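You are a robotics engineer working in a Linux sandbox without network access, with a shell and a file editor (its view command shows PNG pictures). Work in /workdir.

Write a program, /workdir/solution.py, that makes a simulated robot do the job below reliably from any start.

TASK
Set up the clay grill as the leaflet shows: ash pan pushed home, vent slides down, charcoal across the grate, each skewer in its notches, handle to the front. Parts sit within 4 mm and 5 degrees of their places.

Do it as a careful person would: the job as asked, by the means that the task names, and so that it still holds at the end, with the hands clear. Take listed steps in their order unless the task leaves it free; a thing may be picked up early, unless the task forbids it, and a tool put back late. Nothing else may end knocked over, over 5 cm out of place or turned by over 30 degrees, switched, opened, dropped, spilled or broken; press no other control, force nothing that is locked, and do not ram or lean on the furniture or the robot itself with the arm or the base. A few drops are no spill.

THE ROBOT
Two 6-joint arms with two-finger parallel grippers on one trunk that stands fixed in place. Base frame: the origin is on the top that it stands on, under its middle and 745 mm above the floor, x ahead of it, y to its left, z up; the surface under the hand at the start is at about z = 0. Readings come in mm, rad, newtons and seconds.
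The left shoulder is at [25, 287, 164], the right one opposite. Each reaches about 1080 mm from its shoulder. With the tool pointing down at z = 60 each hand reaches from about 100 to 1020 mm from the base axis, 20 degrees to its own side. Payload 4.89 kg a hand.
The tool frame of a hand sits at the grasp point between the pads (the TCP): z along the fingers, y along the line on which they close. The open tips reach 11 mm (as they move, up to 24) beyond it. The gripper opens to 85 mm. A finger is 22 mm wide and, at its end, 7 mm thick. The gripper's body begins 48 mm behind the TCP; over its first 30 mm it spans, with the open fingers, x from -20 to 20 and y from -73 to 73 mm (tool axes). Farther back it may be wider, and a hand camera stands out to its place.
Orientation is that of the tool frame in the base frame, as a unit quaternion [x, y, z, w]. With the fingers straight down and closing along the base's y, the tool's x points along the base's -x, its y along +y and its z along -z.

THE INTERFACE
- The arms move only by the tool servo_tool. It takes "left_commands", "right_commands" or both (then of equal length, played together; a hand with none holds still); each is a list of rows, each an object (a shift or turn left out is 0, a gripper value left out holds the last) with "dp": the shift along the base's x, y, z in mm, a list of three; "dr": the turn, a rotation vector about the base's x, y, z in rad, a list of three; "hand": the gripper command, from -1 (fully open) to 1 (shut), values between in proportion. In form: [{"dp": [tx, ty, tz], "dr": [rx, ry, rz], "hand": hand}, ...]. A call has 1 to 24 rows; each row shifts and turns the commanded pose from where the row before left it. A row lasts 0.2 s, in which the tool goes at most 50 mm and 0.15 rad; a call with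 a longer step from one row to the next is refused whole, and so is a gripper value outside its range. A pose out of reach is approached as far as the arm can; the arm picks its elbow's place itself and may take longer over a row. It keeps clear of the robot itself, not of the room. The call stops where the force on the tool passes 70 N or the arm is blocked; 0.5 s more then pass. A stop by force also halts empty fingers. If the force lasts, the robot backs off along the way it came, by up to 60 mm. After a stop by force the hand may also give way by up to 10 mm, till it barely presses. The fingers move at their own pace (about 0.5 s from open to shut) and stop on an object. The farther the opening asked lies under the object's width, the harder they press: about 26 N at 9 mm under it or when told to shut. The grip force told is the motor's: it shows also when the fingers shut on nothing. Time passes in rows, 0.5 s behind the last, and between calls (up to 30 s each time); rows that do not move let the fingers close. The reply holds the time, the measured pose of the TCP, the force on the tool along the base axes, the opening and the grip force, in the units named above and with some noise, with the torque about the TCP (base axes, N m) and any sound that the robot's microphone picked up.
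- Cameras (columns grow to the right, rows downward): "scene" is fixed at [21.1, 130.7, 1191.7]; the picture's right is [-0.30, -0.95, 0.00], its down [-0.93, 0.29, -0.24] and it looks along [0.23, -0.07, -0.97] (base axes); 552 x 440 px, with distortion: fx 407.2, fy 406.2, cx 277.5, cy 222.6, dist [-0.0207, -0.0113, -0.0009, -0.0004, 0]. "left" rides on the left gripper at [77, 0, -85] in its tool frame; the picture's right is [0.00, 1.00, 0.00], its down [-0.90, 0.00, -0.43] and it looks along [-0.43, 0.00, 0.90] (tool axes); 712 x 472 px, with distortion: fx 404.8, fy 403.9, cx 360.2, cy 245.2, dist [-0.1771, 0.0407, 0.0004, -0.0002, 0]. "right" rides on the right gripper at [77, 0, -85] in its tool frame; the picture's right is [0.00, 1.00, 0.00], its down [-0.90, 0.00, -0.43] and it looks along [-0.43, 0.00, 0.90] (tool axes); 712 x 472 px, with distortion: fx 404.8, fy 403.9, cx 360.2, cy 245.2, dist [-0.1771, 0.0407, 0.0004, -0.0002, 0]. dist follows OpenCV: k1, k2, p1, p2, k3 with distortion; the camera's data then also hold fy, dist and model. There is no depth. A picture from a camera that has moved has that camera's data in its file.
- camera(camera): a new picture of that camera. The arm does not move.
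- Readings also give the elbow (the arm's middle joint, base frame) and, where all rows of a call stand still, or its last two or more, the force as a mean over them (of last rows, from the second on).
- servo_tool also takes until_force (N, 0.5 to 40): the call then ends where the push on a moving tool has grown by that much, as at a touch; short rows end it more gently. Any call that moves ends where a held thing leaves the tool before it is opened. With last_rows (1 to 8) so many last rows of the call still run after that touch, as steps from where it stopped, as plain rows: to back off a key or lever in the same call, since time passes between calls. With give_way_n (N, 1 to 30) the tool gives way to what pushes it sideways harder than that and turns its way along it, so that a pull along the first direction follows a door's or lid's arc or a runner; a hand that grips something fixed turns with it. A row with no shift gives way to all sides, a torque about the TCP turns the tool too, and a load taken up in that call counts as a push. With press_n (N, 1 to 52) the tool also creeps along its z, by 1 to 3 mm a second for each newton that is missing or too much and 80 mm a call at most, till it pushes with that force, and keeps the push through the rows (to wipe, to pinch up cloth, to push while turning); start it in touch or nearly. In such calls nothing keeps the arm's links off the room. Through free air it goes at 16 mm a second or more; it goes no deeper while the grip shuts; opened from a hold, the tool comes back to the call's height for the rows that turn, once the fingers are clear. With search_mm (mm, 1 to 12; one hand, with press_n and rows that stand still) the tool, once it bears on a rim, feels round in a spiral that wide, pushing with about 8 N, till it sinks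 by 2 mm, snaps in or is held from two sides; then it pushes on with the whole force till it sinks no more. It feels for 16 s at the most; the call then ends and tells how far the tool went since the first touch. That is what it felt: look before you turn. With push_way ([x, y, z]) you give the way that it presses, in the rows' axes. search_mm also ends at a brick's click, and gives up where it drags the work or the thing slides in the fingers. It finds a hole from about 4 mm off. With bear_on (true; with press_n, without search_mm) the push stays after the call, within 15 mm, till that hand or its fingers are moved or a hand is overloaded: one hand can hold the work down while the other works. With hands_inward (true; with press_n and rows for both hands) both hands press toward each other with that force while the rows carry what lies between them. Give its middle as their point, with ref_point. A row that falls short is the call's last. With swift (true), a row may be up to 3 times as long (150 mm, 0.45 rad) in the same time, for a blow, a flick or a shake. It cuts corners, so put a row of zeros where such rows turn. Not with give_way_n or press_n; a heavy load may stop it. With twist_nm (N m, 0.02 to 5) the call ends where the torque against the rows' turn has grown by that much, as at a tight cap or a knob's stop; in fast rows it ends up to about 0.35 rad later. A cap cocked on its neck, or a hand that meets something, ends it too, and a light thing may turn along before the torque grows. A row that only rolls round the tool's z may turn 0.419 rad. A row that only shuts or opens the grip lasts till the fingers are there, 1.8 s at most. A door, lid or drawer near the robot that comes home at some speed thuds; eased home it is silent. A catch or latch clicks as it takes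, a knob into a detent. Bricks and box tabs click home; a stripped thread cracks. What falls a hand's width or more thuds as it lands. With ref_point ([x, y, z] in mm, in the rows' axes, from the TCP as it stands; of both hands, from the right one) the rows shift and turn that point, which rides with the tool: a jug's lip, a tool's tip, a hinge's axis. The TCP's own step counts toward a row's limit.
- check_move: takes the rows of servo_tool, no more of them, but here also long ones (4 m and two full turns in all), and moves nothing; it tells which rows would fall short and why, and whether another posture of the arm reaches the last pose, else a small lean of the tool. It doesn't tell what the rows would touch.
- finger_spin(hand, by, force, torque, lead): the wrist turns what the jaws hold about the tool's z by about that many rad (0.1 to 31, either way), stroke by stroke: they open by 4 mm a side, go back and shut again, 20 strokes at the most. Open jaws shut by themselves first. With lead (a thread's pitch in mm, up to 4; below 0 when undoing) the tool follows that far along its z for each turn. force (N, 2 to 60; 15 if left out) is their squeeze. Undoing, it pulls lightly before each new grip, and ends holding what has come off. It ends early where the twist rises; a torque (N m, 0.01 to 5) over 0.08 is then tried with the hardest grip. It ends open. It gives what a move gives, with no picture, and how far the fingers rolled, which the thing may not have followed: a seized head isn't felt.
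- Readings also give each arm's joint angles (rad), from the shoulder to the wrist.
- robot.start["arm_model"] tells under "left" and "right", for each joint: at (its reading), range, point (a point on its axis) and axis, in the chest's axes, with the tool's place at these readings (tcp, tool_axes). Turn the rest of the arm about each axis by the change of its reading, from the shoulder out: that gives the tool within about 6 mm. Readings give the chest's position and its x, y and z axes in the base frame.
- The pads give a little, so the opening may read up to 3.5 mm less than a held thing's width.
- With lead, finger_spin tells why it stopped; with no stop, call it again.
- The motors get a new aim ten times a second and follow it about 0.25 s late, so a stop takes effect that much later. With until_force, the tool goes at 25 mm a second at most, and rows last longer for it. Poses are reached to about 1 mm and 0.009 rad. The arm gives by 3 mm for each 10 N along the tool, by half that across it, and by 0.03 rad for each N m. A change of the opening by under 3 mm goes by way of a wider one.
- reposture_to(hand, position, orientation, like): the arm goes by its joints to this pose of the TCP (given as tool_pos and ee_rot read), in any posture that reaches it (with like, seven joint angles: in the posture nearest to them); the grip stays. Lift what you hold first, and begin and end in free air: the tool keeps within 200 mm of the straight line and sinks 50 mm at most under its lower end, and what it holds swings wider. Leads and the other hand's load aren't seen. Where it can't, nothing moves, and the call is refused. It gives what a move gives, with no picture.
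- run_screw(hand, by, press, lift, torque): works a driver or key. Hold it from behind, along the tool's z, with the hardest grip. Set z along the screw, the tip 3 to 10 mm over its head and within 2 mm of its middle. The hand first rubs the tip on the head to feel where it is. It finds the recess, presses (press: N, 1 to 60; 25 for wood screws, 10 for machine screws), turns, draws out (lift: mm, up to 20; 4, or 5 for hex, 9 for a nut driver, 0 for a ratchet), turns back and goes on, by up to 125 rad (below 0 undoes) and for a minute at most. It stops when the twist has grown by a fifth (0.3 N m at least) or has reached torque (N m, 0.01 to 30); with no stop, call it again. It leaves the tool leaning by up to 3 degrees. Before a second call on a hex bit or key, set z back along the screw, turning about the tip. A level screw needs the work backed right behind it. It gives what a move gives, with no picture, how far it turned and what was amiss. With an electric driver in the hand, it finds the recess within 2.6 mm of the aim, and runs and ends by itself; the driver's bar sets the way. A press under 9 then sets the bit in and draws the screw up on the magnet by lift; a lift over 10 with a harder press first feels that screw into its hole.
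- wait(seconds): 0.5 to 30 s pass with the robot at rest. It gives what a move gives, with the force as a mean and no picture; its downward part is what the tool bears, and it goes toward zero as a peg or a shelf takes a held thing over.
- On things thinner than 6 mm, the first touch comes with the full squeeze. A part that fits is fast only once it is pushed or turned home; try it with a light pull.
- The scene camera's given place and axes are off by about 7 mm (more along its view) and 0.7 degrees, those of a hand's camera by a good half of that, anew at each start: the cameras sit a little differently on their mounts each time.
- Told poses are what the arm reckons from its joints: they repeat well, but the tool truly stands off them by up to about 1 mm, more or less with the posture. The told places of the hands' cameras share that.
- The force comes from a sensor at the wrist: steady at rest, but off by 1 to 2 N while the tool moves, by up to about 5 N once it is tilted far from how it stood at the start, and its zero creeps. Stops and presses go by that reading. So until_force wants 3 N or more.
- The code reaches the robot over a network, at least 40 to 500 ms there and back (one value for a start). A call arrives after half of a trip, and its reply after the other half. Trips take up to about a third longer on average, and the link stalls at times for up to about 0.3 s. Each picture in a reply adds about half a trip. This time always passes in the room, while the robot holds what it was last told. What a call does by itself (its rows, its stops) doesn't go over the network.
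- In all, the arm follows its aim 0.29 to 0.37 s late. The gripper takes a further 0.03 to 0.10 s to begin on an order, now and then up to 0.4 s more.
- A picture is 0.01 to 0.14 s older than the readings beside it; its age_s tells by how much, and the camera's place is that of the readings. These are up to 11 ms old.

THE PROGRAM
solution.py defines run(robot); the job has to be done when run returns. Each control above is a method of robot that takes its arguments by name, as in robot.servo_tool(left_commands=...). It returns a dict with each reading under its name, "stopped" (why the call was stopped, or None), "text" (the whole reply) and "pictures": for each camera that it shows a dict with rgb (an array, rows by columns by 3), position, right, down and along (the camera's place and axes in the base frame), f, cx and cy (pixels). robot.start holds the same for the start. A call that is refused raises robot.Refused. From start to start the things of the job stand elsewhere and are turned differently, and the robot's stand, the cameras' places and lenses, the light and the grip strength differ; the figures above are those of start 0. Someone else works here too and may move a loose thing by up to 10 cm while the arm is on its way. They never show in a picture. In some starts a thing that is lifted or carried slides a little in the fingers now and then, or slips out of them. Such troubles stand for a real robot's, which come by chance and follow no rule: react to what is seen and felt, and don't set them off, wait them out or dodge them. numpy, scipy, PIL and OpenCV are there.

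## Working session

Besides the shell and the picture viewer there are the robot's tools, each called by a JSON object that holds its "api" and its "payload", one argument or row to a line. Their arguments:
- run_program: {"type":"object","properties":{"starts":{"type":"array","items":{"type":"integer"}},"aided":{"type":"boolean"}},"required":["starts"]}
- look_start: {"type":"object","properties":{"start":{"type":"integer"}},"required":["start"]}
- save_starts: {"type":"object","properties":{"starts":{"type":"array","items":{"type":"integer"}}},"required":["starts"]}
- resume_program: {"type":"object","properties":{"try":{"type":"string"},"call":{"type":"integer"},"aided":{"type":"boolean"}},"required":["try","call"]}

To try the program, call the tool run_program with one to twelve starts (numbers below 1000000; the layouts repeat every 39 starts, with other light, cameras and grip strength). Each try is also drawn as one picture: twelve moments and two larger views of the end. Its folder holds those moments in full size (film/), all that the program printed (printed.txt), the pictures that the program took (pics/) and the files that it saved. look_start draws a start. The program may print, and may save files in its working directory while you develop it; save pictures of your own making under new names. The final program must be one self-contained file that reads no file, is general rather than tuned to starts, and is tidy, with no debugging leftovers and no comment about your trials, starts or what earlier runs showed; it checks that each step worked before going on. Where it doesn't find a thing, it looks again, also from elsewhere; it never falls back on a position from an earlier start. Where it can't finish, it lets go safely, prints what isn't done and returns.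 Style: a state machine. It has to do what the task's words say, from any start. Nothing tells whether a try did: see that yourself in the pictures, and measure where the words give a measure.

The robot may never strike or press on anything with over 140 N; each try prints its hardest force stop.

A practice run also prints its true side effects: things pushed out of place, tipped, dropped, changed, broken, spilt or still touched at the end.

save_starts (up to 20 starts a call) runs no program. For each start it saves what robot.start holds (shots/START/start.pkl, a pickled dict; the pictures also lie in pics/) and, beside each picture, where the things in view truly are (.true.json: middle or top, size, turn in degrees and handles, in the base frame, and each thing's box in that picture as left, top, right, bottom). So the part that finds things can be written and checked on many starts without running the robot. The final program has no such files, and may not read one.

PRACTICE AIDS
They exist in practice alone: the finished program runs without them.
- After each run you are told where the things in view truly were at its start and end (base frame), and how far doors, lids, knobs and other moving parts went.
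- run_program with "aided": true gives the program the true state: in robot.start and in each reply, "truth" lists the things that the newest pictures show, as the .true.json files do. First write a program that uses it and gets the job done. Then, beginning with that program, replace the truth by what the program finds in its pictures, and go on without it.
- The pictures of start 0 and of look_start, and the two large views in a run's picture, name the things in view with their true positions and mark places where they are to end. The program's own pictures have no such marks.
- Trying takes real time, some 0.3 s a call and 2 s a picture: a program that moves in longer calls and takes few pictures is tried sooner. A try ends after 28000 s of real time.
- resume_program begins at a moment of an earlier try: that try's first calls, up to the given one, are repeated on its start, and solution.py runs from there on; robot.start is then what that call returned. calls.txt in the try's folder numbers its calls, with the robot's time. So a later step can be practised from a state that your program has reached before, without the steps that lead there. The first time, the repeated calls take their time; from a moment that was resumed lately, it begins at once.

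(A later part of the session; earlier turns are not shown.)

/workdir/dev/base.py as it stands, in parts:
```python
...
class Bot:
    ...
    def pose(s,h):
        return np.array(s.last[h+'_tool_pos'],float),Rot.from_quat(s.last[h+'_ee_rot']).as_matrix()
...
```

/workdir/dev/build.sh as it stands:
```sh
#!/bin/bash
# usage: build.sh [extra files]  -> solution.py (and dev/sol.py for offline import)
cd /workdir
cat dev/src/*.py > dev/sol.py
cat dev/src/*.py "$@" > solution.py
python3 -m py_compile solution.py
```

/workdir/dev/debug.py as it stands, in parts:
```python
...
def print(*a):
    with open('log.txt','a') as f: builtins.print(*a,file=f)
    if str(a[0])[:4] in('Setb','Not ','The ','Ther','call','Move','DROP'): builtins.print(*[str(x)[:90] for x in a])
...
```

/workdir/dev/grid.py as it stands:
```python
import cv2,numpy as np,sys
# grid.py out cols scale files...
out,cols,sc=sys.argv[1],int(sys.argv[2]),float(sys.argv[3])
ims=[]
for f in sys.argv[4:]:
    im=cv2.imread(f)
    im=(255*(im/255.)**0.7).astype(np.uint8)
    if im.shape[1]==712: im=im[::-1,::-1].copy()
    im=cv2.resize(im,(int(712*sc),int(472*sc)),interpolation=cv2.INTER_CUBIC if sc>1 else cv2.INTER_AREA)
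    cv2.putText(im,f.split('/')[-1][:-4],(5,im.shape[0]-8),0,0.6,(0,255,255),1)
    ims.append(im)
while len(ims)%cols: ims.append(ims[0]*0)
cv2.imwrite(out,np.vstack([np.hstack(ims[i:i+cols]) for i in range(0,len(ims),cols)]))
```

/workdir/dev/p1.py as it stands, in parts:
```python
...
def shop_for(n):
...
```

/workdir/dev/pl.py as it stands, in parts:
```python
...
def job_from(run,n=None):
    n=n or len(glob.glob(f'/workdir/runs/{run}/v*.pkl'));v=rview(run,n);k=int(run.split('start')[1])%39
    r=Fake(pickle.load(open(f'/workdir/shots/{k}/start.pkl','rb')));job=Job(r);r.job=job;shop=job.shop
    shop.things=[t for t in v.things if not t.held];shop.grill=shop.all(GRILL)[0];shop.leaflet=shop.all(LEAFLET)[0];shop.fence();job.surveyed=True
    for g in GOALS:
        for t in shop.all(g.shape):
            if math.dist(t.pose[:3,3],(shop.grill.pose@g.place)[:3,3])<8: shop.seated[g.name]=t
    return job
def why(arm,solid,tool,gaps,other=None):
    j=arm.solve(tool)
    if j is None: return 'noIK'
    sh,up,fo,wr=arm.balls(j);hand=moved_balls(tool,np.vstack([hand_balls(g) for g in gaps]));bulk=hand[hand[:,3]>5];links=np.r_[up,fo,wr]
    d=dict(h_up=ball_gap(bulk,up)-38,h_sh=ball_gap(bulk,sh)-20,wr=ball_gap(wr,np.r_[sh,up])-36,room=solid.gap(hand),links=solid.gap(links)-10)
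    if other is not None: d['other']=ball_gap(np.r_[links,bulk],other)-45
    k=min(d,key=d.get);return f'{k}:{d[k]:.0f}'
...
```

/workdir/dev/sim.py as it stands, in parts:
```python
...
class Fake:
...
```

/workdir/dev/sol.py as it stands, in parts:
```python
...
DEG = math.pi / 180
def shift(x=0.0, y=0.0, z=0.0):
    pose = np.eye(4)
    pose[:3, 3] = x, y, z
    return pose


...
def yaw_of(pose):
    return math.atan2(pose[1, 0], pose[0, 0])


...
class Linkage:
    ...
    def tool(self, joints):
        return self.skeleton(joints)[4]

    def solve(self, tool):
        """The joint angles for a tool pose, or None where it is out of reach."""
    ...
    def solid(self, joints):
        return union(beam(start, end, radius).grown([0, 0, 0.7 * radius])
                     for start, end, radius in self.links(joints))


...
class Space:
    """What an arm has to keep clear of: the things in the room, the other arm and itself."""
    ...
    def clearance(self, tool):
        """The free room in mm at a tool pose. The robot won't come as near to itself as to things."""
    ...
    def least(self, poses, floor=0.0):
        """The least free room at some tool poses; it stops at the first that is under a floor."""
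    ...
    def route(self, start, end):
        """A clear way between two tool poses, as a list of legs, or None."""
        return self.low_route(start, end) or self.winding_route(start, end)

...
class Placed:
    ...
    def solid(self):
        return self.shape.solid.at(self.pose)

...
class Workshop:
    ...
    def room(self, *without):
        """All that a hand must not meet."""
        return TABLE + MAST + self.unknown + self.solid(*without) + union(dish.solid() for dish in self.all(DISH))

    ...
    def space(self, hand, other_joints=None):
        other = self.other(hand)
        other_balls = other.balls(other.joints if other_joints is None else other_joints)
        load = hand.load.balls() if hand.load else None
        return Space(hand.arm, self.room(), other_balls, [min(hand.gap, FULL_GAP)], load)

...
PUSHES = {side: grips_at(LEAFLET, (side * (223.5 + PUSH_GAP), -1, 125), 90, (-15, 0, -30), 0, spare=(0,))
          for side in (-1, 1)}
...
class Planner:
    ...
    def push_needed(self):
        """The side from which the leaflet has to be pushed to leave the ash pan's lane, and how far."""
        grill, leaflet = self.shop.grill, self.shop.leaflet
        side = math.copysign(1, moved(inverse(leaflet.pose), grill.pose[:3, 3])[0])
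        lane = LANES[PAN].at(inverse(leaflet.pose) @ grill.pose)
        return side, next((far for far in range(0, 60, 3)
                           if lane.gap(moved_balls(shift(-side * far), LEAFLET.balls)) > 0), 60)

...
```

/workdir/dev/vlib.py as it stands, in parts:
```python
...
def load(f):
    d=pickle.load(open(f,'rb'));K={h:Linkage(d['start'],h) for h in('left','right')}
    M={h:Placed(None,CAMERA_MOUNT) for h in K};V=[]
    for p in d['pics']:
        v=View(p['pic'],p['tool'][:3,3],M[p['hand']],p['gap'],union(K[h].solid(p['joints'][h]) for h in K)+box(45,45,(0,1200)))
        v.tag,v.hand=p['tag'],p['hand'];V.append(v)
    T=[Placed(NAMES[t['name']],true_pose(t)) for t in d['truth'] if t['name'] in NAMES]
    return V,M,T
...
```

View /workdir/dev/a.png

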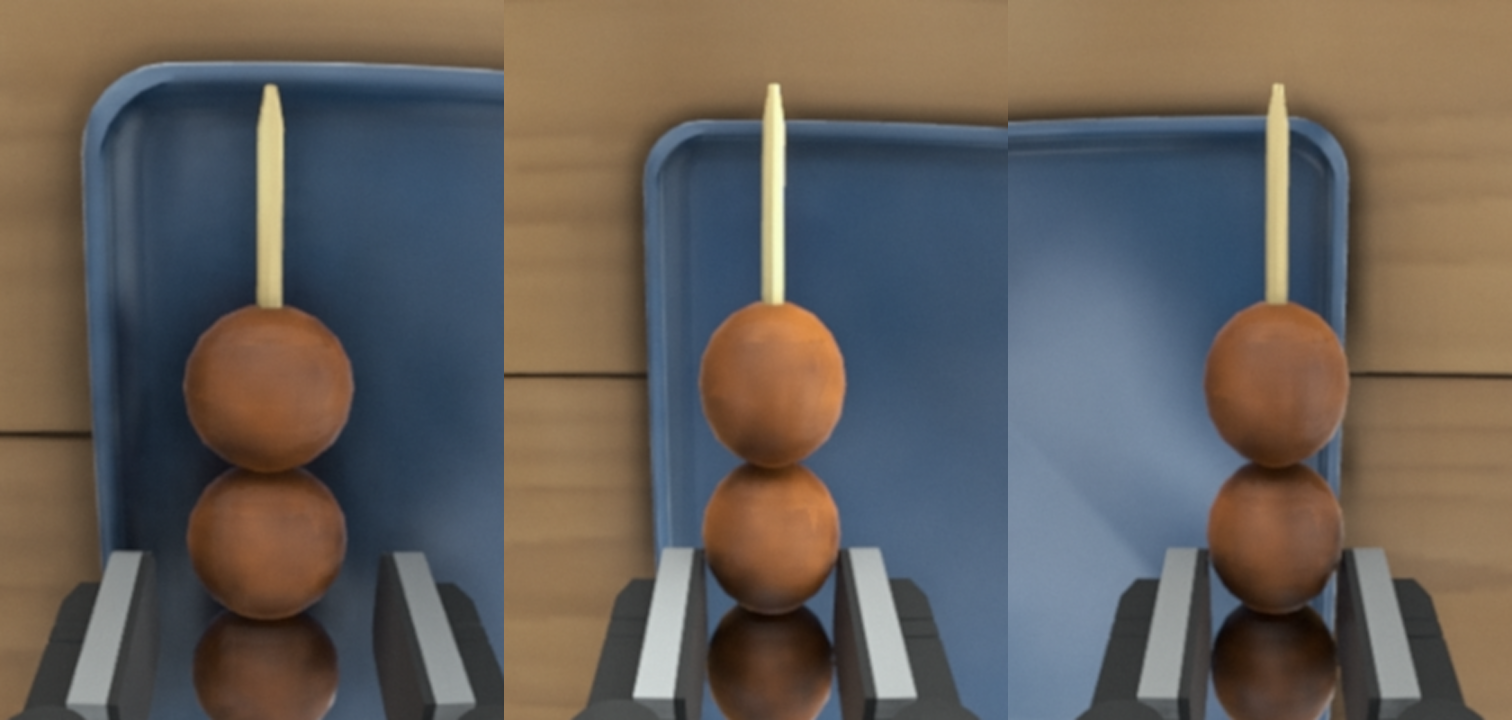

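```bash
cd /workdir
cut -c1-200 runs/019_start0/log.txt | grep -v "fit v.*s=0.9" | head -70
```

```text
    fit v[1, 2, 3, 4, 5, 6, 7, 8, 9, 10, 11, 12, 13, 14] leaflet s=0.56 last=[0.51, 98.12] d=[-1.1 -2.   0. ] r=[0.  0.  1.2] vs truth [-1.   2.  -0.7] yaw 0.0 tilt 0.0/0
   found [('rim fr', 371, 270, 92), ('ash pa', 261, -54, -89), ('grate', 203, 317, 86), ('log', 104, -135, 49), ('log', 111, 114, -3), ('log', 194, -211, 6), ('notche', 517, 331, 89), ('notche', 614, 
   MOVED make_room leaflet [650.0, 257.0, 133.0] -90.0 tilt 0
    fit v[15, 16] leaflet s=0.68 last=[0.66, 180.0] d=[0.3 2.2 0. ] r=[0.  0.  0.4] vs truth [-1.8  1.5 -0.7] yaw 0.4 tilt 0.0/0
[43 t=102] make_room up to v16 [] []
[43 t=102] PLAN ash pan at [261.4 -53.7   0. ] -> ash pan right lean 22 x [-0.   0.9  0.4] open 29.6 cost 4.9 cpu 0.9
    gap 7.9
    fit v[19] grill s=0.00 last=[0.0, 0.0] d=[0. 0. 0.] r=[0. 0. 0.] vs truth [-0.9  0.2  3.8] yaw 0.5 tilt 0.0/0
    seated off [ 0.3 -0.7  1.2] [-0.4 -0.2 -0.1] force [ 5.3  0.3 -2.5] tries 0
    fit v[20, 21] grill s=0.73 last=[0.77, 311.0] d=[0.6 1.  0. ] r=[0.  0.  0.1] vs truth [-0.3  1.2  3.8] yaw 0.6 tilt 0.0/0
    fit v[20, 21] ash pan s=0.85 last=[0.76, 299.35] d=[ 0.  -0.8 -0.4] r=[-0.   0.4 -0.1] vs truth [-0.9  0.9 -0.4] yaw 0.5 tilt 0.4/0
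    VERIFY ash pan [-0.7 -0.1  1.3] [ 0.4  0.1 -0.1]
[72 t=166] PLAN vent slide at [ 434.1 -219.6    0. ] -> right vent slide left lean 0 x [-1.  0. -0.] open 28 cost 7.9 cpu 0.5
    gap 9.9
      stop: stopped in row 9 (left hand): touch [0.4 0.3 1.4] at [ 0.7 -0.1 -0.6] [-0.2 -0.   0.2] []
    seated off [ 0.7 -0.1 -0.6] [-0.2 -0.   0.2] force [0.4 0.3 1.4] tries 0
    VERIFY right vent slide [0.5 0.2 0.8] [ 0.1  0.4 -0. ]
[102 t=225] PLAN vent slide at [ 334.  -237.7    0. ] -> left vent slide right lean 25 x [-0.9  0.   0.4] open 28 cost 2.7 cpu 1.2
    gap 9.9
      stop: stopped in row 9 (right hand): touch [ 0.4 -0.7 -0.7] at [-0.3  0.   0.3] [-0.2 -0.1  0.2] []
    seated off [-0.3  0.   0.3] [-0.2 -0.1  0.2] force [ 0.4 -0.7 -0.7] tries 0
    fit v[30, 31] grill s=0.65 last=[0.76, 135.45] d=[1.8 2.  0. ] r=[ 0.   0.  -0.7] vs truth [0.9 2.6 3.8] yaw -0.1 tilt 0.0/0
    fit v[30, 31] vent slide s=0.87 last=[0.81, 102.17] d=[-0.  -1.  -0.4] r=[-0.   0.2  0.2] vs truth [-0.5 -0.3 -0.4] yaw 0.8 tilt 0.2/1
    VERIFY left vent slide [-1.  -0.1  1.2] [0.2 0.1 0.2]
[126 t=264] PLAN grate at [203.2 316.9   0. ] -> grate left lean 20 x [-0.  -0.9 -0.3] open 85 cost 4.6 cpu 0.5
    gap 70.0
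    fit v[34] grill s=0.83 last=[0.83, 107.0] d=[ 0.8 -0.2  0. ] r=[ 0.   0.  -0.1] vs truth [-0.2  0.5  3.8] yaw 0.5 tilt 0.0/0
      stop: stopped in row 9 (left hand): touch [ 0.1 -0.1 -5.3] at [-0.1 -0.5 -0.2] [-0.1 -0.1  0.3] []
    seated off [-0.1 -0.5 -0.2] [-0.1 -0.1  0.3] force [ 0.1 -0.1 -5.3] tries 0
    fit v[35, 36] grill s=0.82 last=[0.99, 291.0] d=[-0.5 -0.   0. ] r=[ 0.  0. -0.] vs truth [-0.7  0.5  3.8] yaw 0.5 tilt 0.0/0
    VERIFY grate [ 0.1 -0.8  0.9] [ 0.2 -0.2  0.2]
[155 t=325] PLAN log at [ 103.7 -135.3   17.8] -> left log right lean 0 x [-0. -1. -0.] open 63 cost 3.0 cpu 2.4
    gap 40.9
    fit v[39] grill s=0.77 last=[0.77, 156.0] d=[-0.6  0.5  0. ] r=[0.  0.  0.2] vs truth [-1.3  1.   3.8] yaw 0.7 tilt 0.0/0
    seated off [ 0.1 -0.5  4.7] [-0.1 -0.3  0.3] force [ 0.2 -0.3 -0.1] tries 0
    VERIFY left log [ 0.4 -2.8  2.1] [-0.4 -0.2  0.9]
[180 t=371] PLAN log at [111.2 114.2  17.8] -> right log left lean 0 x [ 0.  1. -0.] open 63 cost 3.0 cpu 1.7
    gap 40.9
    seated off [ 0.  -0.3  3.2] [-0.  -0.2 -0.3] force [ 0.8  0.  -0.3] tries 0
    VERIFY right log [0.5 0.  1. ] [ 0.4 -0.1 -0.4]
[204 t=417] PLAN log at [ 194.4 -211.    17.8] -> middle log right lean 0 x [ 0.  1. -0.] open 63 cost 3.2 cpu 1.2
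    gap 40.9
      stop: stopped in row 11 (right hand): touch [ 0.5 -0.3  0.5] at [ 0.1 -0.4 -1. ] [-0.1 -0.4 -0.1] []
    seated off [ 0.1 -0.4 -1. ] [-0.1 -0.4 -0.1] force [ 0.5 -0.3  0.5] tries 0
    VERIFY middle log [-0.1  0.6  1. ] [0.3 0.  0.1]
[228 t=460] PLAN rim frame at [370.8 269.6   0. ] -> rim frame right lean 0 x [-1.  0. -0.] open 44 cost 4.5 cpu 0.3
    gap 22.1
      stop: stopped in row 11 (right hand): touch [-0.5 -0.2 -3.2] at [-0.4  0.5  5.1] [-0.   0.  -0.1] []
    seated off [-0.4  0.5  5.1] [-0.   0.  -0.1] force [-0.5 -0.2 -3.2] tries 0
    VERIFY rim frame [-0.7  1.   0.9] [ 0.2 -0.1  0.3]
[250 t=494] PLAN notched bar at [ 614.1 -307.6    0. ] -> back bar right lean 0 x [-1.  0. -0.] open 30 cost 3.9 cpu 2.7
    gap 11.9
      stop: stopped in row 9 (right hand): touch [ 0.9  0.3 -1. ] at [ 0.4 -0.4  2.6] [-0.1 -0.4  0. ] []
    seated off [ 0.4 -0.4  2.6] [-0.1 -0.4  0. ] force [ 0.9  0.3 -1. ] tries 0
    VERIFY back bar [-0.9  0.6  1.3] [0.5 0.  0.5]
[272 t=530] PLAN notched bar at [517.  330.9   0. ] -> front bar left lean 0 x [-1.  0. -0.] open 30 cost 3.9 cpu 1.4
    gap 11.9
      stop: stopped in row 8 (left hand): touch [ 1.7 -0.8  0.7] at [-0.7 -0.2  3.3] [ 0.1 -0.2 -0. ] []
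    seated off [-0.7 -0.2  3.3] [ 0.1 -0.2 -0. ] force [ 1.7 -0.8  0.7] tries 0
    VERIFY front bar [-1.2  0.9  0.7] [-0.3 -0.   0.2]
[296 t=570] PLAN dumpling skewer at [ 333.9 -374.    18. ] -> dumpling skewer right lean 15 x [-0.   1.  -0.3] open 18 cost 9.2 cpu 0.7
    gap 3.6
    fit v[69] rim frame s=0.85 last=[0.85, 74.0] d=[ 1.6 -1.1  0. ] r=[0.  0.  0.6] vs truth [ 1.1 -0.3 -1.3] yaw 0.1 tilt 0.2/0
      stop: stopped in row 10 (right hand): touch [ 1.1 -0.6  0.7] at [-0.  -0.1  0.9] [0.3 0.2 0.2] []
    seated off [-0.  -0.1  0.9] [0.3 0.2 0.2] force [ 1.1 -0.6  0.7] tries 0
    VERIFY dumpling skewer [ 0.5 -0.7  1.5] [0.3 0.2 0.3]
[323 t=617] PLAN leek skewer at [ 355.2 -490.7   11. ] -> [ 480.  -447.3] right lean 20 x [-0.  -0.9  0.3] open 22 cost 10.9 cpu 1.4
    gap 3.3
      stop: stopped in row 13 (right hand): touch [-0.1  0.2  2. ] at [ 0.7 -1.   0.7] [0.2 0.1 0.6] []
    seated off [ 0.7 -1.   0.7] [0.2 0.1 0.6] force [-0.1  0.2  2. ] tries 0
```

```bash
cd /workdir && cut -c1-200 runs/019_start38/log.txt | head -24; echo; cut -c1-200 runs/019_start29/log.txt | head; tail -5 runs/019_start29/printed.txt | cut -c1-200; python3 - <<'E'
import pickle
s=pickle.load(open('/workdir/shots/29/start.pkl','rb'));print(s['left_tool_pos'],s['right_tool_pos'])
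import numpy as np
A=np.array([[*(lambda s:s['left_tool_pos']+s['right_tool_pos'])(pickle.load(open(f'/workdir/shots/{k}/start.pkl','rb')))] for k in range(39)])
print(A.min(0),A.max(0))
E
```

```text
    fit v[1, 2, 3, 4, 5, 6, 7, 8, 9, 10, 11, 12, 13] leaflet s=0.75 last=[0.8, 68.97] d=[-0.8 -1.7  0. ] r=[ 0.   0.  -0.5] vs truth [ 1.3  2.3 -0.7] yaw 0.3 tilt 0.0/0
   found [('rim fr', 416, 71, 76), ('ash pa', 266, -208, -61), ('grate', 188, 46, 116), ('log', 200, -681, 64), ('log', 291, -594, 89), ('log', 255, -496, 21), ('notche', 546, -10, 93), ('notche', 611
      stop: stopped in row 6 (left hand): touch [-0.3  0.2  0.2] at  []
Setback: the left hand stopped on its way: stopped in row 6 (left hand): the force on the tool changed by as much as was asked; the commanded pose now lies on the row's line, as far along as the tool 
    fit v[14] grill s=0.99 last=[0.99, 258.0] d=[0.2 0.3 0. ] r=[0.  0.  0.1] vs truth [0.3 0.4 4.9] yaw -0.0 tilt 0.0/0
[37 t=91] sight_grill up to v14 [] []
      stop: stopped in row 6 (left hand): touch [-0.9  0.7 -0.3] at  []
Setback: the left hand stopped on its way: stopped in row 6 (left hand): the force on the tool changed by as much as was asked; the commanded pose now lies on the row's line, as far along as the tool 
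    fit v[15] grill s=0.99 last=[0.99, 258.0] d=[-0.2 -0.1  0. ] r=[0. 0. 0.] vs truth [0.1 0.3 4.9] yaw 0.0 tilt 0.0/0
[45 t=107] sight_grill up to v15 [] []
      stop: stopped in row 6 (left hand): touch [-0.1  0.8  0.8] at  []
Setback: the left hand stopped on its way: stopped in row 6 (left hand): the force on the tool changed by as much as was asked; the commanded pose now lies on the row's line, as far along as the tool 
    fit v[16] grill s=0.99 last=[0.99, 259.0] d=[ 0.1 -0.1  0. ] r=[ 0.  0. -0.] vs truth [0.2 0.2 4.9] yaw 0.0 tilt 0.0/0
[53 t=123] sight_grill up to v16 [] []
      stop: stopped in row 6 (left hand): touch [-0.5  0.8  0.4] at  []
Setback: the left hand stopped on its way: stopped in row 6 (left hand): the force on the tool changed by as much as was asked; the commanded pose now lies on the row's line, as far along as the tool 
    fit v[17] grill s=0.99 last=[0.99, 258.0] d=[0.1 0.1 0. ] r=[0. 0. 0.] vs truth [0.3 0.3 4.9] yaw 0.0 tilt 0.0/0
[61 t=139] sight_grill up to v17 [] []
[61 t=139] PLAN ash pan at [ 265.8 -207.6    0. ] -> [ 640.  -294.2] right lean 10 x [-0.   1.  -0.2] open 29.6 cost 11.4 cpu 3.9
    fit v[18] ash pan s=0.98 last=[0.98, 281.19] d=[0.6 0.  0.8] r=[ 0.   0.  -0.1] vs truth [0.6 0.4 0.8] yaw 0.5 tilt 0.0/0
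    fit v[18, 19] ash pan s=0.96 last=[0.94, 264.63] d=[ 0.  -0.1 -0.1] r=[ 0.  0. -0.] vs truth [0.6 0.4 0.7] yaw 0.5 tilt 0.0/0
    gap 7.9
      stop: stopped in row 13 (right hand): touch [-0.6 -0.4  1.3] at [ 0.9 -0.7  0.4] [-0.1 -0.  -0.1] []
    seated off [ 0.9 -0.7  0.4] [-0.1 -0.  -0.1] force [-0.6 -0.4  1.3] tries 0

    ~~~~~~~~~~~~~~~~~^^^^^^^^^^^^^^^^^^^^^
  File "solution.py", line 1095, in calibrate_by_pads
    views[0].mount.correct(np.r_[-pads.pose[:3, 3], 0, 0, 0])
    ~~~~~^^^
IndexError: list index out of range
[386.6, -41.4, 301.8] [208.0, -917.0, 363.7]
[ 380.8  -75.4  286.   207.8 -917.6  289.5] [ 652.3  364.1  392.1  653.8 -162.2  387.6]cut: runs/019_start29/log.txt: No such file or directory
```

```bash
cd /workdir && cut -c1-200 runs/019_start0/log.txt | grep -v "fit v.*s=0.9" | tail -n +71 | head -60;  grep -n "rim frame" runs/019_start0/log.txt | cut -c1-200 | head -20; for r in runs/01[789]*; do grep -A9 "PLAN rim frame.*> rim" $r/log.txt 2>/dev/null | grep "seated off" | sed "s|^|$r|"; done
```

```text
   MOVED sight_grill leek skewer [466.0, -458.0, 11.0] -59.0 tilt 0
[342 t=652] sight_grill up to v75 [] []
[342 t=652] PLAN leek skewer at [ 480.  -447.3   11. ] -> leek skewer right lean 20 x [-0.   0.9  0.3] open 22 cost 3.6 cpu 0.9
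    gap 3.3
      stop: stopped in row 10 (right hand): touch [-1.5 -0.1  1.5] at [-0.2 -1.2 -1.3] [-0.1  0.   0.2] []
    seated off [-0.2 -1.2 -1.3] [-0.1  0.   0.2] force [-1.5 -0.1  1.5] tries 0
    VERIFY leek skewer [ 0.2 -0.7  0.6] [-0.  0. -0.]
[366 t=692] PLAN meatball skewer at [ 330.8 -322.    18. ] -> meatball skewer right lean 15 x [-0.   1.  -0.3] open 18 cost 9.1 cpu 0.9
    gap 3.3
    fit v[83] rim frame s=0.89 last=[0.89, 55.0] d=[ 0.8 -0.5  0. ] r=[ 0. -0.  0.] vs truth [ 0.7  0.1 -1.3] yaw -0.3 tilt 0.2/0
      stop: stopped in row 10 (right hand): touch [ 1.3 -0.5  0.9] at [-0.6 -1.1 -0.7] [-0.1 -0.   0.3] []
    seated off [-0.6 -1.1 -0.7] [-0.1 -0.   0.3] force [ 1.3 -0.5  0.9] tries 0
    VERIFY meatball skewer [-0.8 -0.8  2.1] [ 0.   0.1 -0.1]
    fit v[86, 87, 88] vent slide s=0.83 last=[0.0, 0.0] d=[-3.1  4.5 -2.4] r=[-1.7  3.8  0.8] vs truth [-0.6  5.9 -3.3] yaw 1.2 tilt 4.6/1
Moved: the right vent slide lies 7 mm and 5 degrees off its place
    fit v[86, 87, 88] vent slide s=0.83 last=[0.8, 15.83] d=[-0.2  1.  -0.3] r=[-0.1 -0.1  0.5] vs truth [-0.3  1.3 -0.7] yaw 1.1 tilt 0.1/2
    fit v[86, 87, 88] grate s=0.79 last=[0.87, 122.51] d=[-0.8  0.3 -0.9] r=[-0.3 -0.1  0.2] vs truth [-0.9  0.5 -1.7] yaw -0.3 tilt 0.1/0
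    fit v[86, 87, 88] log s=0.85 last=[0.76, 128.38] d=[-0.8  0.4  0.4] r=[-0.1 -0.1 -0.2] vs truth [0.2 1.2 0.7] yaw 0.0 tilt 0.5/0
    fit v[86, 87, 88] log s=0.87 last=[0.82, 77.13] d=[-0.9  0.4  0.4] r=[ 0.1  0.1 -0. ] vs truth [-0.4  0.5 -0.4] yaw -0.5 tilt 0.4/0
[399 t=749] review up to v88 [] []
[399 t=749] PLAN vent slide at [462.9 112.1  26.7] -> right vent slide left lean 25 x [-0.9  0.   0.4] open 28 cost 3.2 cpu 1.2
    fit v[89] vent slide s=0.89 last=[0.89, 67.98] d=[-1.  -6.4 -2.1] r=[ 1.   0.4 -1.2] vs truth [-1.4 -0.9 -5.5] yaw 0.0 tilt 4.6/1
    fit v[89, 90] vent slide s=0.79 last=[0.71, 40.18] d=[-0.3 -2.3 -1.4] r=[ 2.1 -0.4 -0.4] vs truth [-1.9 -4.  -6.8] yaw -0.4 tilt 4.1/1
      stop: stopped in row 8 (left hand): touch [ 1.6  1.1 -0.4] at  []
Setback: the fingers have met something before the vent slide
    fit v[91] rim frame s=0.88 last=[0.88, 278.89] d=[-0.7 -1.7  0. ] r=[-0.  0. -0.] vs truth [-0.8 -1.1 -1.3] yaw -0.4 tilt 0.2/0
[412 t=778] sight_grill up to v91 [] []
[412 t=778] PLAN vent slide at [461.5 103.4  23.3] -> right vent slide right lean 25 x [-0.9  0.   0.4] open 20 cost 9.9 cpu 0.6
    fit v[92] vent slide s=0.79 last=[0.79, 57.33] d=[-1.1 -1.6 -1.3] r=[-1.5  0.8  0.3] vs truth [-2.7 -5.  -8.1] yaw -0.1 tilt 4.8/1
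    fit v[92, 93] vent slide s=0.78 last=[0.67, 39.89] d=[-0.  -0.3  0.9] r=[-0.5  0.   0.3] vs truth [-2.7 -5.1 -7.3] yaw 0.2 tilt 4.9/1
    gap 9.9
   MOVED align rim frame [444.0, -37.0, 121.0] 81.0 tilt 3
   MOVED align notched bar [497.0, -47.0, 133.0] -99.0 tilt 3
   MOVED align notched bar [389.0, -30.0, 133.0] -98.0 tilt 3
   MOVED align dumpling skewer [452.0, -106.0, 132.0] 81.0 tilt 20
   MOVED align leek skewer [462.0, -41.0, 135.0] 81.0 tilt 20
   MOVED align meatball skewer [472.0, 23.0, 139.0] 81.0 tilt 25
    fit v[94] rim frame s=0.66 last=[0.66, 207.28] d=[-0.8 -1.5  0. ] r=[ 0.  -0.   0.6] vs truth [-1.6  1.3 -6.3] yaw 1.2 tilt 0.2/3
    fit v[95] rim frame s=0.29 last=[0.29, 111.08] d=[-1.3 -0.2  0. ] r=[ 0.  -0.   0.1] vs truth [-2.1  2.7 -6.3] yaw 0.7 tilt 0.2/3
      stop: stopped in row 4 (right hand): touch [-0.2  1.   1.3] at [ 6.5  0.1 50.5] [ 0.1 -0.  -0.1] []
    not seated, try 1
    fit v[96] rim frame s=0.33 last=[0.33, 145.04] d=[ 0.9 -0.7  0. ] r=[-0.  -0.   0.1] vs truth [ 0.2  2.2 -6.3] yaw 0.7 tilt 0.2/3
      stop: stopped in row 4 (right hand): touch [-0.2  0.9  1.5] at [ 6.4  0.  52.8] [-0.1  0.1 -0.3] []
    not seated, try 2
    fit v[97] rim frame s=0.31 last=[0.31, 122.03] d=[-0.8 -0.5  0. ] r=[-0.  -0.   0.4] vs truth [-1.6  2.4 -6.3] yaw 1.0 tilt 0.2/3
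      stop: stopped in row 4 (right hand): touch [0.6 1.1 2. ] at [ 6.1  0.3 50.6] [-0.1  0.1  0.2] []
    not seated, try 3
    fit v[98] rim frame s=0.29 last=[0.29, 112.04] d=[-1.1 -0.6  0. ] r=[ 0.  -0.   0.3] vs truth [-1.9  2.3 -6.3] yaw 0.9 tilt 0.2/3
      stop: stopped in row 4 (right hand): touch [0.6 0.  1.3] at [ 6.1 -0.5 53.4] [0.1 0.  0.1] []
    not seated, try 4
    fit v[99] rim frame s=0.36 last=[0.36, 145.06] d=[ 1.2 -0.8  0. ] r=[ 0.  -0.   0.3] vs truth [ 0.4  2.1 -6.3] yaw 0.9 tilt 0.2/3
      stop: stopped in row 4 (right hand): touch [0.1 0.9 1.7] at [ 6.4  0.4 52.7] [-0.2 -0.   0.2] []
    not seated, try 5
    fit v[100] rim frame s=0.35 last=[0.35, 146.08] d=[-1.2 -0.8  0. ] r=[-0.  -0.   0.1] vs truth [-1.9  2.  -6.3] yaw 0.7 tilt 0.2/3
      stop: stopped in row 5 (right hand): touch [ 0.3 -0.1  1.3] at [ 6.2 -1.3 50.7] [ 0.2 -0.4 -0.2] []
Setback: the vent slide stays 51 mm short of its place
    seated off [ 0.4  0.1 -3.9] [-0.3 -0.1  0.1] force [-2.  -0.3  0.8] tries 0
   MOVED sight_grill vent slide [476.0, 148.0, 22.0] 29.0 tilt 0
    fit v[101] rim frame s=0.76 last=[0.76, 260.99] d=[-0.4  3.2  0. ] r=[ 0.  -0.   0.3] vs truth [-1.2  6.1 -6.3] yaw 0.9 tilt 0.2/3
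[466 t=861] sight_grill up to v101 [] []
80:[228 t=460] PLAN rim frame at [370.8 269.6   0. ] -> rim frame right lean 0 x [-1.  0. -0.] open 44 cost 4.5 cpu 0.3
81:    fit v[52] rim frame s=0.97 last=[0.97, 541.09] d=[-0.1  0.3 -0.7] r=[0.  0.  0.1] vs truth [-1.3  0.9 -1.2] yaw 0.3 tilt 0.0/0
82:    fit v[52, 53] rim frame s=0.96 last=[0.93, 252.16] d=[ 0.1 -0.   0.2] r=[0. 0. 0.] vs truth [-1.2  0.9 -1. ] yaw 0.3 tilt 0.0/0
84:    fit v[54] rim frame held s=0.95 last=[0.95, 115.28] d=[0.  0.5 0.5] r=[-0.6  0.9 -0.1] vs truth [-1.2  0.7 -0.8] yaw 0.3 tilt 1.0/0
89:    fit v[55, 56] rim frame s=0.97 last=[0.98, 327.57] d=[-1.1 -0.6 -0.8] r=[0.1 0.1 0.3] vs truth [-0.4  0.5 -1.3] yaw -0.3 tilt 0.2/0
90:    VERIFY rim frame [-0.7  1.   0.9] [ 0.2 -0.1  0.3]
96:    fit v[59] rim frame s=0.92 last=[0.92, 145.0] d=[-0.   0.2  0. ] r=[ 0.  -0.   0.1] vs truth [-0.4  0.8 -1.3] yaw -0.3 tilt 0.2/0
99:    fit v[60, 61] rim frame s=0.93 last=[0.91, 288.0] d=[0.1 1.2 0. ] r=[-0.   0.  -0.1] vs truth [-0.2  2.  -1.3] yaw -0.4 tilt 0.2/0
107:    fit v[64] rim frame s=0.94 last=[0.94, 115.0] d=[-0.5 -1.   0. ] r=[0.  0.  0.2] vs truth [-0.7  1.  -1.3] yaw -0.2 tilt 0.2/0
110:    fit v[65, 66] rim frame s=0.90 last=[0.88, 226.58] d=[ 0.3 -0.1  0. ] r=[ 0.  -0.  -0.2] vs truth [-0.4  0.9 -1.3] yaw -0.4 tilt 0.2/0
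118:    fit v[69] rim frame s=0.85 last=[0.85, 74.0] d=[ 1.6 -1.1  0. ] r=[0.  0.  0.6] vs truth [ 1.1 -0.3 -1.3] yaw 0.1 tilt 0.2/0
120:    fit v[70] rim frame s=0.92 last=[0.92, 64.0] d=[-0.6  0.3  0. ] r=[-0.  -0.  -0.4] vs truth [ 0.5  0.1 -1.3] yaw -0.3 tilt 0.2/0
123:    fit v[71, 72] rim frame s=0.97 last=[0.97, 192.0] d=[-0.3  0.3  0. ] r=[-0.  -0.  -0.2] vs truth [ 0.2  0.4 -1.3] yaw -0.5 tilt 0.2/0
133:    fit v[75] rim frame s=0.99 last=[0.99, 277.99] d=[-1.   0.3  0. ] r=[0.  0.  0.2] vs truth [-0.8  0.6 -1.3] yaw -0.3 tilt 0.2/0
140:    fit v[78] rim frame s=0.90 last=[0.9, 162.0] d=[ 0.7 -0.4  0. ] r=[-0. -0. -0.] vs truth [-0.1  0.2 -1.3] yaw -0.4 tilt 0.2/0
143:    fit v[79, 80] rim frame s=0.96 last=[0.97, 304.86] d=[0.  0.3 0. ] r=[0. 0. 0.] vs truth [-0.1  0.5 -1.3] yaw -0.3 tilt 0.2/0
151:    fit v[83] rim frame s=0.89 last=[0.89, 55.0] d=[ 0.8 -0.5  0. ] r=[ 0. -0.  0.] vs truth [ 0.7  0.1 -1.3] yaw -0.3 tilt 0.2/0
154:    fit v[84, 85] rim frame s=0.98 last=[0.98, 209.0] d=[-0.1 -0.1  0. ] r=[ 0. -0. -0.] vs truth [ 0.5 -0.  -1.3] yaw -0.4 tilt 0.2/0
157:    fit v[86, 87, 88] rim frame s=0.99 last=[0.99, 357.17] d=[-0.6  0.6  0. ] r=[-0. -0.  0.] vs truth [-0.1  0.6 -1.3] yaw -0.3 tilt 0.2/0
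166:    fit v[86, 87, 88] rim frame s=0.99 last=[0.99, 362.17] d=[0.  0.  0.1] r=[-0.  -0.1  0. ] vs truth [-0.   0.6 -1.2] yaw -0.3 tilt 0.1/0
runs/017_start21    seated off [-0.3 -0.7  7.9] [-0.1 -0.2 -0.3] force [-0.8 -0.5 -2.4] tries 0
runs/017_start37    seated off [-0.1  0.5  7.2] [ 0.1 -0.6 -0. ] force [ 3.3  0.4 -2.6] tries 0
runs/017_start8    seated off [-0.1  0.6  7.9] [-0.2 -0.  -0.2] force [-1.7 -0.2 -2.6] tries 0
runs/018_start2    seated off [0.2 0.8 9.2] [0.1 0.4 0.1] force [-0.7 -0.2 -1.4] tries 0
runs/018_start3    seated off [0.1 0.5 9. ] [-0.2 -0.2  0.3] force [-0.1  0.2 -2.4] tries 0
runs/018_start35    seated off [-0.3  0.5  8.9] [-0.   0.2 -0.2] force [-0.6 -0.7 -3.1] tries 0
runs/018_start37    seated off [-0.1  1.4  7.5] [ 0.  -0.  -0.3] force [ 2.1  0.  -3.4] tries 0
runs/018_start38    seated off [-1.1  0.4  8.8] [0.3 0.1 0.3] force [-0.3 -0.5 -3.1] tries 0
runs/018_start6    seated off [-0.4 -0.8  6. ] [-0.2 -0.1  0.2] force [ 0.3  1.  -2.3] tries 0
runs/019_start0    seated off [-0.4  0.5  5.1] [-0.   0.  -0.1] force [-0.5 -0.2 -3.2] tries 0
runs/019_start19    seated off [-0.8 -0.1  9.8] [0.2 0.1 0.1] force [-0.2 -0.2 -2.8] tries 0
runs/019_start23    seated off [0.3 0.2 9. ] [ 0.1 -0.2 -0. ] force [-0.4 -0.2 -3.7] tries 0
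runs/019_start3    seated off [ 0.8 -0.1  7. ] [-0.2 -0.2  0.1] force [-0.2  0.  -2. ] tries 0
runs/019_start37    seated off [-0.2  0.5  8.6] [0.3 0.  0. ] force [ 1.   0.3 -1.9] tries 0
runs/019_start38    seated off [ 0.7 -0.5  9.7] [ 0.5 -0.1 -0.1] force [-0.9 -0.9 -3. ] tries 0
runs/019_start9    seated off [-0.1  0.6  8.8] [-0.1  0.2 -0. ] force [-1.  -0.2 -2. ] tries 0
```

```bash
cd /workdir/dev && ./build.sh dev/debug.py && cat > t38.py <<'E'
from pl import *
for run,n in (('019_start38',14),('019_start0',15),('019_start19',15)):
    job=job_from(run,n);shop=job.shop;L=shop.leaflet
    side,far=job.planner.push_needed();print(run,L.pose[:3,3],yaw_of(L.pose)/DEG,shop.grill.pose[:3,3],side,far)
    hands = sorted(shop.hands, key=lambda hand: math.dist(hand.arm.base, L.pose[:3, 3]))
    for hand in hands:
      for push in PUSHES[side]:
        start,end=(L.pose@shift(-side*w)@push.tool for w in (0,10+far))
        print('  ',hand.name,start[:3,3].round(),start[:3,2].round(2),start[:3,0].round(2),round(Space(hand.arm,shop.room(L),None,[0]).least([start,end]),1),[round(Space(hand.arm,L.solid(),None,[0]).clearance(shift(z=z)@start),1) for z in (0,10,20,40,80)])
E
python3 t38.py; sed -n 28,38p ../runs/019_start38/calls.txt; python3 grid.py a.png 2 1.3 ../shots/38/pics/000_scene.png ../runs/019_start38/pics/$(ls ../runs/019_start38/pics | grep png | sed -n 14p)
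```

```text
019_start38 [691.17   9.27   0.  ] -91.68050943927148 [ 470.07 -284.9    -0.56] 1.0 9
   left [ 680. -224.  150.] [ 0.26 -0.01 -0.97] [-0.97  0.03 -0.26] 30.0 [10.5, 11.8, 14.9, 22.0, 30.0]
   left [ 683. -224.  149.] [ 0. -0. -1.] [-1.    0.03 -0.  ] -inf [-inf, -inf, -inf, -inf, -inf]
   left [ 677. -224.  150.] [ 0.5  -0.01 -0.87] [-0.87  0.03 -0.5 ] 30.0 [10.6, 12.4, 15.8, 22.8, 30.0]
   right [ 680. -224.  150.] [ 0.26 -0.01 -0.97] [-0.97  0.03 -0.26] 30.0 [10.5, 11.8, 14.9, 22.0, 30.0]
   right [ 683. -224.  149.] [ 0. -0. -1.] [-1.    0.03 -0.  ] 30.0 [8.2, 11.2, 13.8, 21.5, 30.0]
   right [ 677. -224.  150.] [ 0.5  -0.01 -0.87] [-0.87  0.03 -0.5 ] 30.0 [10.6, 12.4, 15.8, 22.8, 30.0]
019_start0 [647.89 256.3    0.  ] -89.98556268806712 [444.12 -32.81  -1.67] 1.0 0
   left [644.  23. 150.] [ 0.26  0.   -0.97] [-0.97 -0.   -0.26] 30.0 [10.5, 11.8, 14.9, 22.0, 30.0]
   left [647.  23. 149.] [ 0.  0. -1.] [-1. -0. -0.] 30.0 [8.2, 11.2, 13.8, 21.5, 30.0]
   left [640.  23. 150.] [ 0.5   0.   -0.87] [-0.87 -0.   -0.5 ] 30.0 [10.6, 12.4, 15.8, 22.8, 30.0]
   right [644.  23. 150.] [ 0.26  0.   -0.97] [-0.97 -0.   -0.26] 30.0 [10.5, 11.8, 14.9, 22.0, 30.0]
   right [647.  23. 149.] [ 0.  0. -1.] [-1. -0. -0.] 30.0 [8.2, 11.2, 13.8, 21.5, 30.0]
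   right [640.  23. 150.] [ 0.5   0.   -0.87] [-0.87 -0.   -0.5 ] 30.0 [10.6, 12.4, 15.8, 22.8, 30.0]
019_start19 [700.39 296.82   0.  ] -89.97649693353804 [479.31  32.67  -0.35] 1.0 0
   left [696.  63. 150.] [ 0.26  0.   -0.97] [-0.97 -0.   -0.26] 30.0 [10.5, 11.8, 14.9, 22.0, 30.0]
   left [699.  63. 149.] [ 0.  0. -1.] [-1. -0. -0.] 30.0 [8.2, 11.2, 13.8, 21.5, 30.0]
   left [693.  63. 150.] [ 0.5   0.   -0.87] [-0.87 -0.   -0.5 ] 30.0 [10.6, 12.4, 15.8, 22.8, 30.0]
   right [696.  63. 150.] [ 0.26  0.   -0.97] [-0.97 -0.   -0.26] 30.0 [10.5, 11.8, 14.9, 22.0, 30.0]
   right [699.  63. 149.] [ 0.  0. -1.] [-1. -0. -0.] 30.0 [8.2, 11.2, 13.8, 21.5, 30.0]
   right [693.  63. 150.] [ 0.5   0.   -0.87] [-0.87 -0.   -0.5 ] 30.0 [10.6, 12.4, 15.8, 22.8, 30.0]
28 59.1 s camera
29 62.5 s servo_tool
30 62.6 s camera
31 79.5 s servo_tool
32 81.0 s servo_tool
33 85.1 s servo_tool
34 86.7 s wait
35 90.3 s servo_tool
36 91.2 s servo_tool
37 91.3 s camera
38 95.0 s servo_tool
```

View /workdir/dev/a.png

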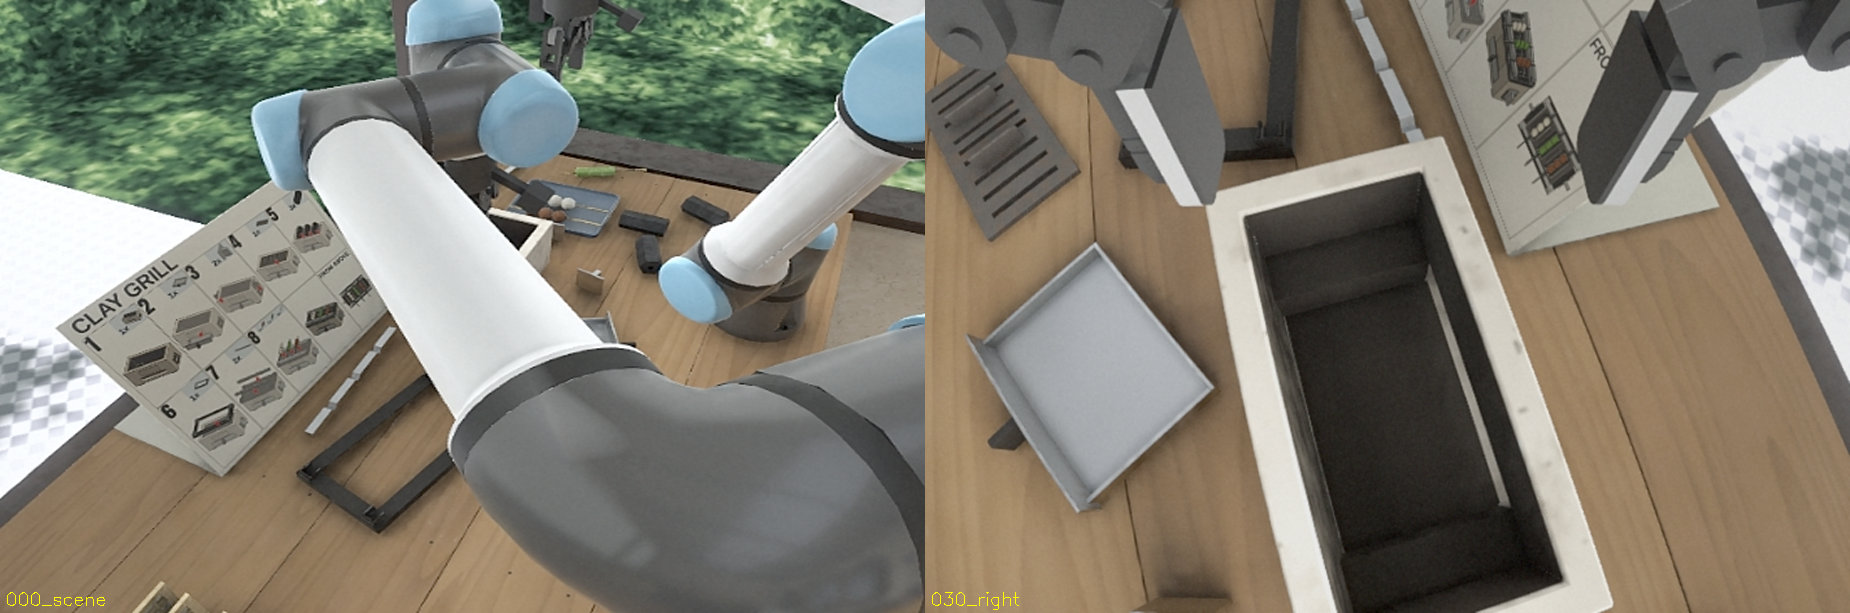

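```bash
cd /workdir/dev && cat p1.py | head -40; cat > t29.py <<'E'
from pl import *
n=29
shop0=shop_for(n);r=Fake(shop0.robot.start);job=Job(r);r.job=job;shop=job.shop
for h in shop.hands:
    print(h.name,h.pose[:3,3],h.joints, h.arm.solve(h.pose), shop.space(h).clearance(h.pose), why(h.arm,shop.room(),h.pose,[85.]))
    for J in PARKS:
        P=h.arm.tool(J);print('   park',P[:3,3].round(),round(shop.space(h).clearance(P),1),shop.space(h).route(h.aim,P) is not None)
E
python3 t29.py; cat ../runs/019_start29/calls.txt | head -12; head -c 1500 ../runs/019_start29/printed.txt
```

```text
from vlib import *
class R: pass
def shop_for(n):
    r=R();r.start=pickle.load(open(f'../shots/{n}/start.pkl','rb'))
    import json
    T={}
    for f in glob.glob(f'../shots/{n}/pics/*.true.json'):
        d=json.load(open(f))
        for t in (d if isinstance(d,list) else d['things']):
            if t['name'] in NAMES and not (t['name']=='leaflet' and t['centre'][1]>420): T[(t['name'],tuple(t['centre']))]=t
    shop=Workshop(r);shop.things=[Placed(NAMES[t['name']],true_pose(t)) for t in T.values()]
    if not shop.all(LEAFLET): shop.things.append(Placed(LEAFLET,standing(*(shop.all(GRILL)[0].pose[:2,3]+(204,263)),-math.pi/2)))
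    shop.grill,shop.leaflet=shop.all(GRILL)[0],shop.all(LEAFLET)[0];shop.fence()
    return shop
if __name__=='__main__':
  for n in map(int,sys.argv[1:]):
    shop=shop_for(n);g=shop.all(GRILL)[0];seated=[g]
    for goal in GOALS:
        th=[t for t in shop.all(goal.shape) if t not in seated]
        if not th: continue
        t=th[0];solid=shop.room(t);loose=union(x.solid() for x in shop.things if x not in seated and x is not t)
        t0=time.time();out=[]
        for h in shop.hands:
            A=[(pick_room(h.arm,solid,t,gr)[0],max(place_room(h.arm,solid,loose,gr,goal._replace(place=goal.place@sp),g.pose)[0] for sp in t.shape.turns),gr.final) for gr in GRIPS[t.shape]]
            A=np.array(A);F=A[A[:,2]>0]
            out.append(f'{h.name[0]} pick {(A[:,0]>1.5).sum():2}/{(F[:,0]>1.5).sum():2} {A[:,0].max():5.1f} place {(F[:,1]>0).sum():2} {F[:,1].max():5.1f} both {((F[:,0]>1.5)&(F[:,1]>0)).sum():2}')
        print(n,goal.name.ljust(17),len(GRIPS[t.shape]),' | '.join(out),round(time.time()-t0,1))
        t.pose=g.pose@goal.place;seated.append(t)
left [386.6 -41.4 301.8] [0.72 0.14 1.54 1.68 1.57 0.72] [0.72 0.14 1.54 1.68 1.57 0.72] 11.623760887366984 room:12
   park [383. 479. 455.] 29.1 True
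   park [315. 626. 455.] 6.1 False
   park [372. 316. 455.] 30.0 True
   park [307. 203. 455.] 30.0 True
right [ 208.  -917.   363.7] [-1.54  0.02  1.51  1.53  1.57 -1.54] [-1.54  0.02  1.51  1.53  1.57 -1.54] 3.933024846765811 links:4
   park [ 383. -479.  455.] 29.1 False
   park [ 315. -626.  455.] 6.1 False
   park [ 372. -317.  455.] 30.0 False
   park [ 307. -204.  455.] 30.0 False
1 3.3 s servo_tool
2 9.1 s servo_tool
3 10.3 s servo_tool
4 42.5 s servo_tool
5 45.4 s servo_tool
6 50.4 s servo_tool
7 55.8 s servo_tool
8 59.7 s servo_tool
9 65.9 s servo_tool
10 70.8 s servo_tool
11 76.0 s servo_tool
12 80.1 s servo_tool
Traceback (most recent call last):
  File "solution.py", line 2194, in run
    _D['job']=Job(_Robot(robot));_D['job'].run();print('calls',_D['calls'],'pics',_D['n'],'time',_D['t'],'cpu',_time.process_time())
                                 ~~~~~~~~~~~~~^^
  File "solution.py", line 1670, in run
    state = state()
  File "solution.py", line 2167, in g
    known=[id(t) for t in job.shop.things];_D['state']=name;t0=_time.process_time();r=f(job);p=job.plan
                                                                                      ~^^^^^
  File "solution.py", line 1696, in find_grill
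    calibrate_by_pads(self.views_of(hand))
    ~~~~~~~~~~~~~~~~~^^^^^^^^^^^^^^^^^^^^^
  File "solution.py", line 1095, in calibrate_by_pads
    views[0].mount.correct(np.r_[-pads.pose[:3, 3], 0, 0, 0])
    ~~~~~^^^
IndexError: list index out of range
```

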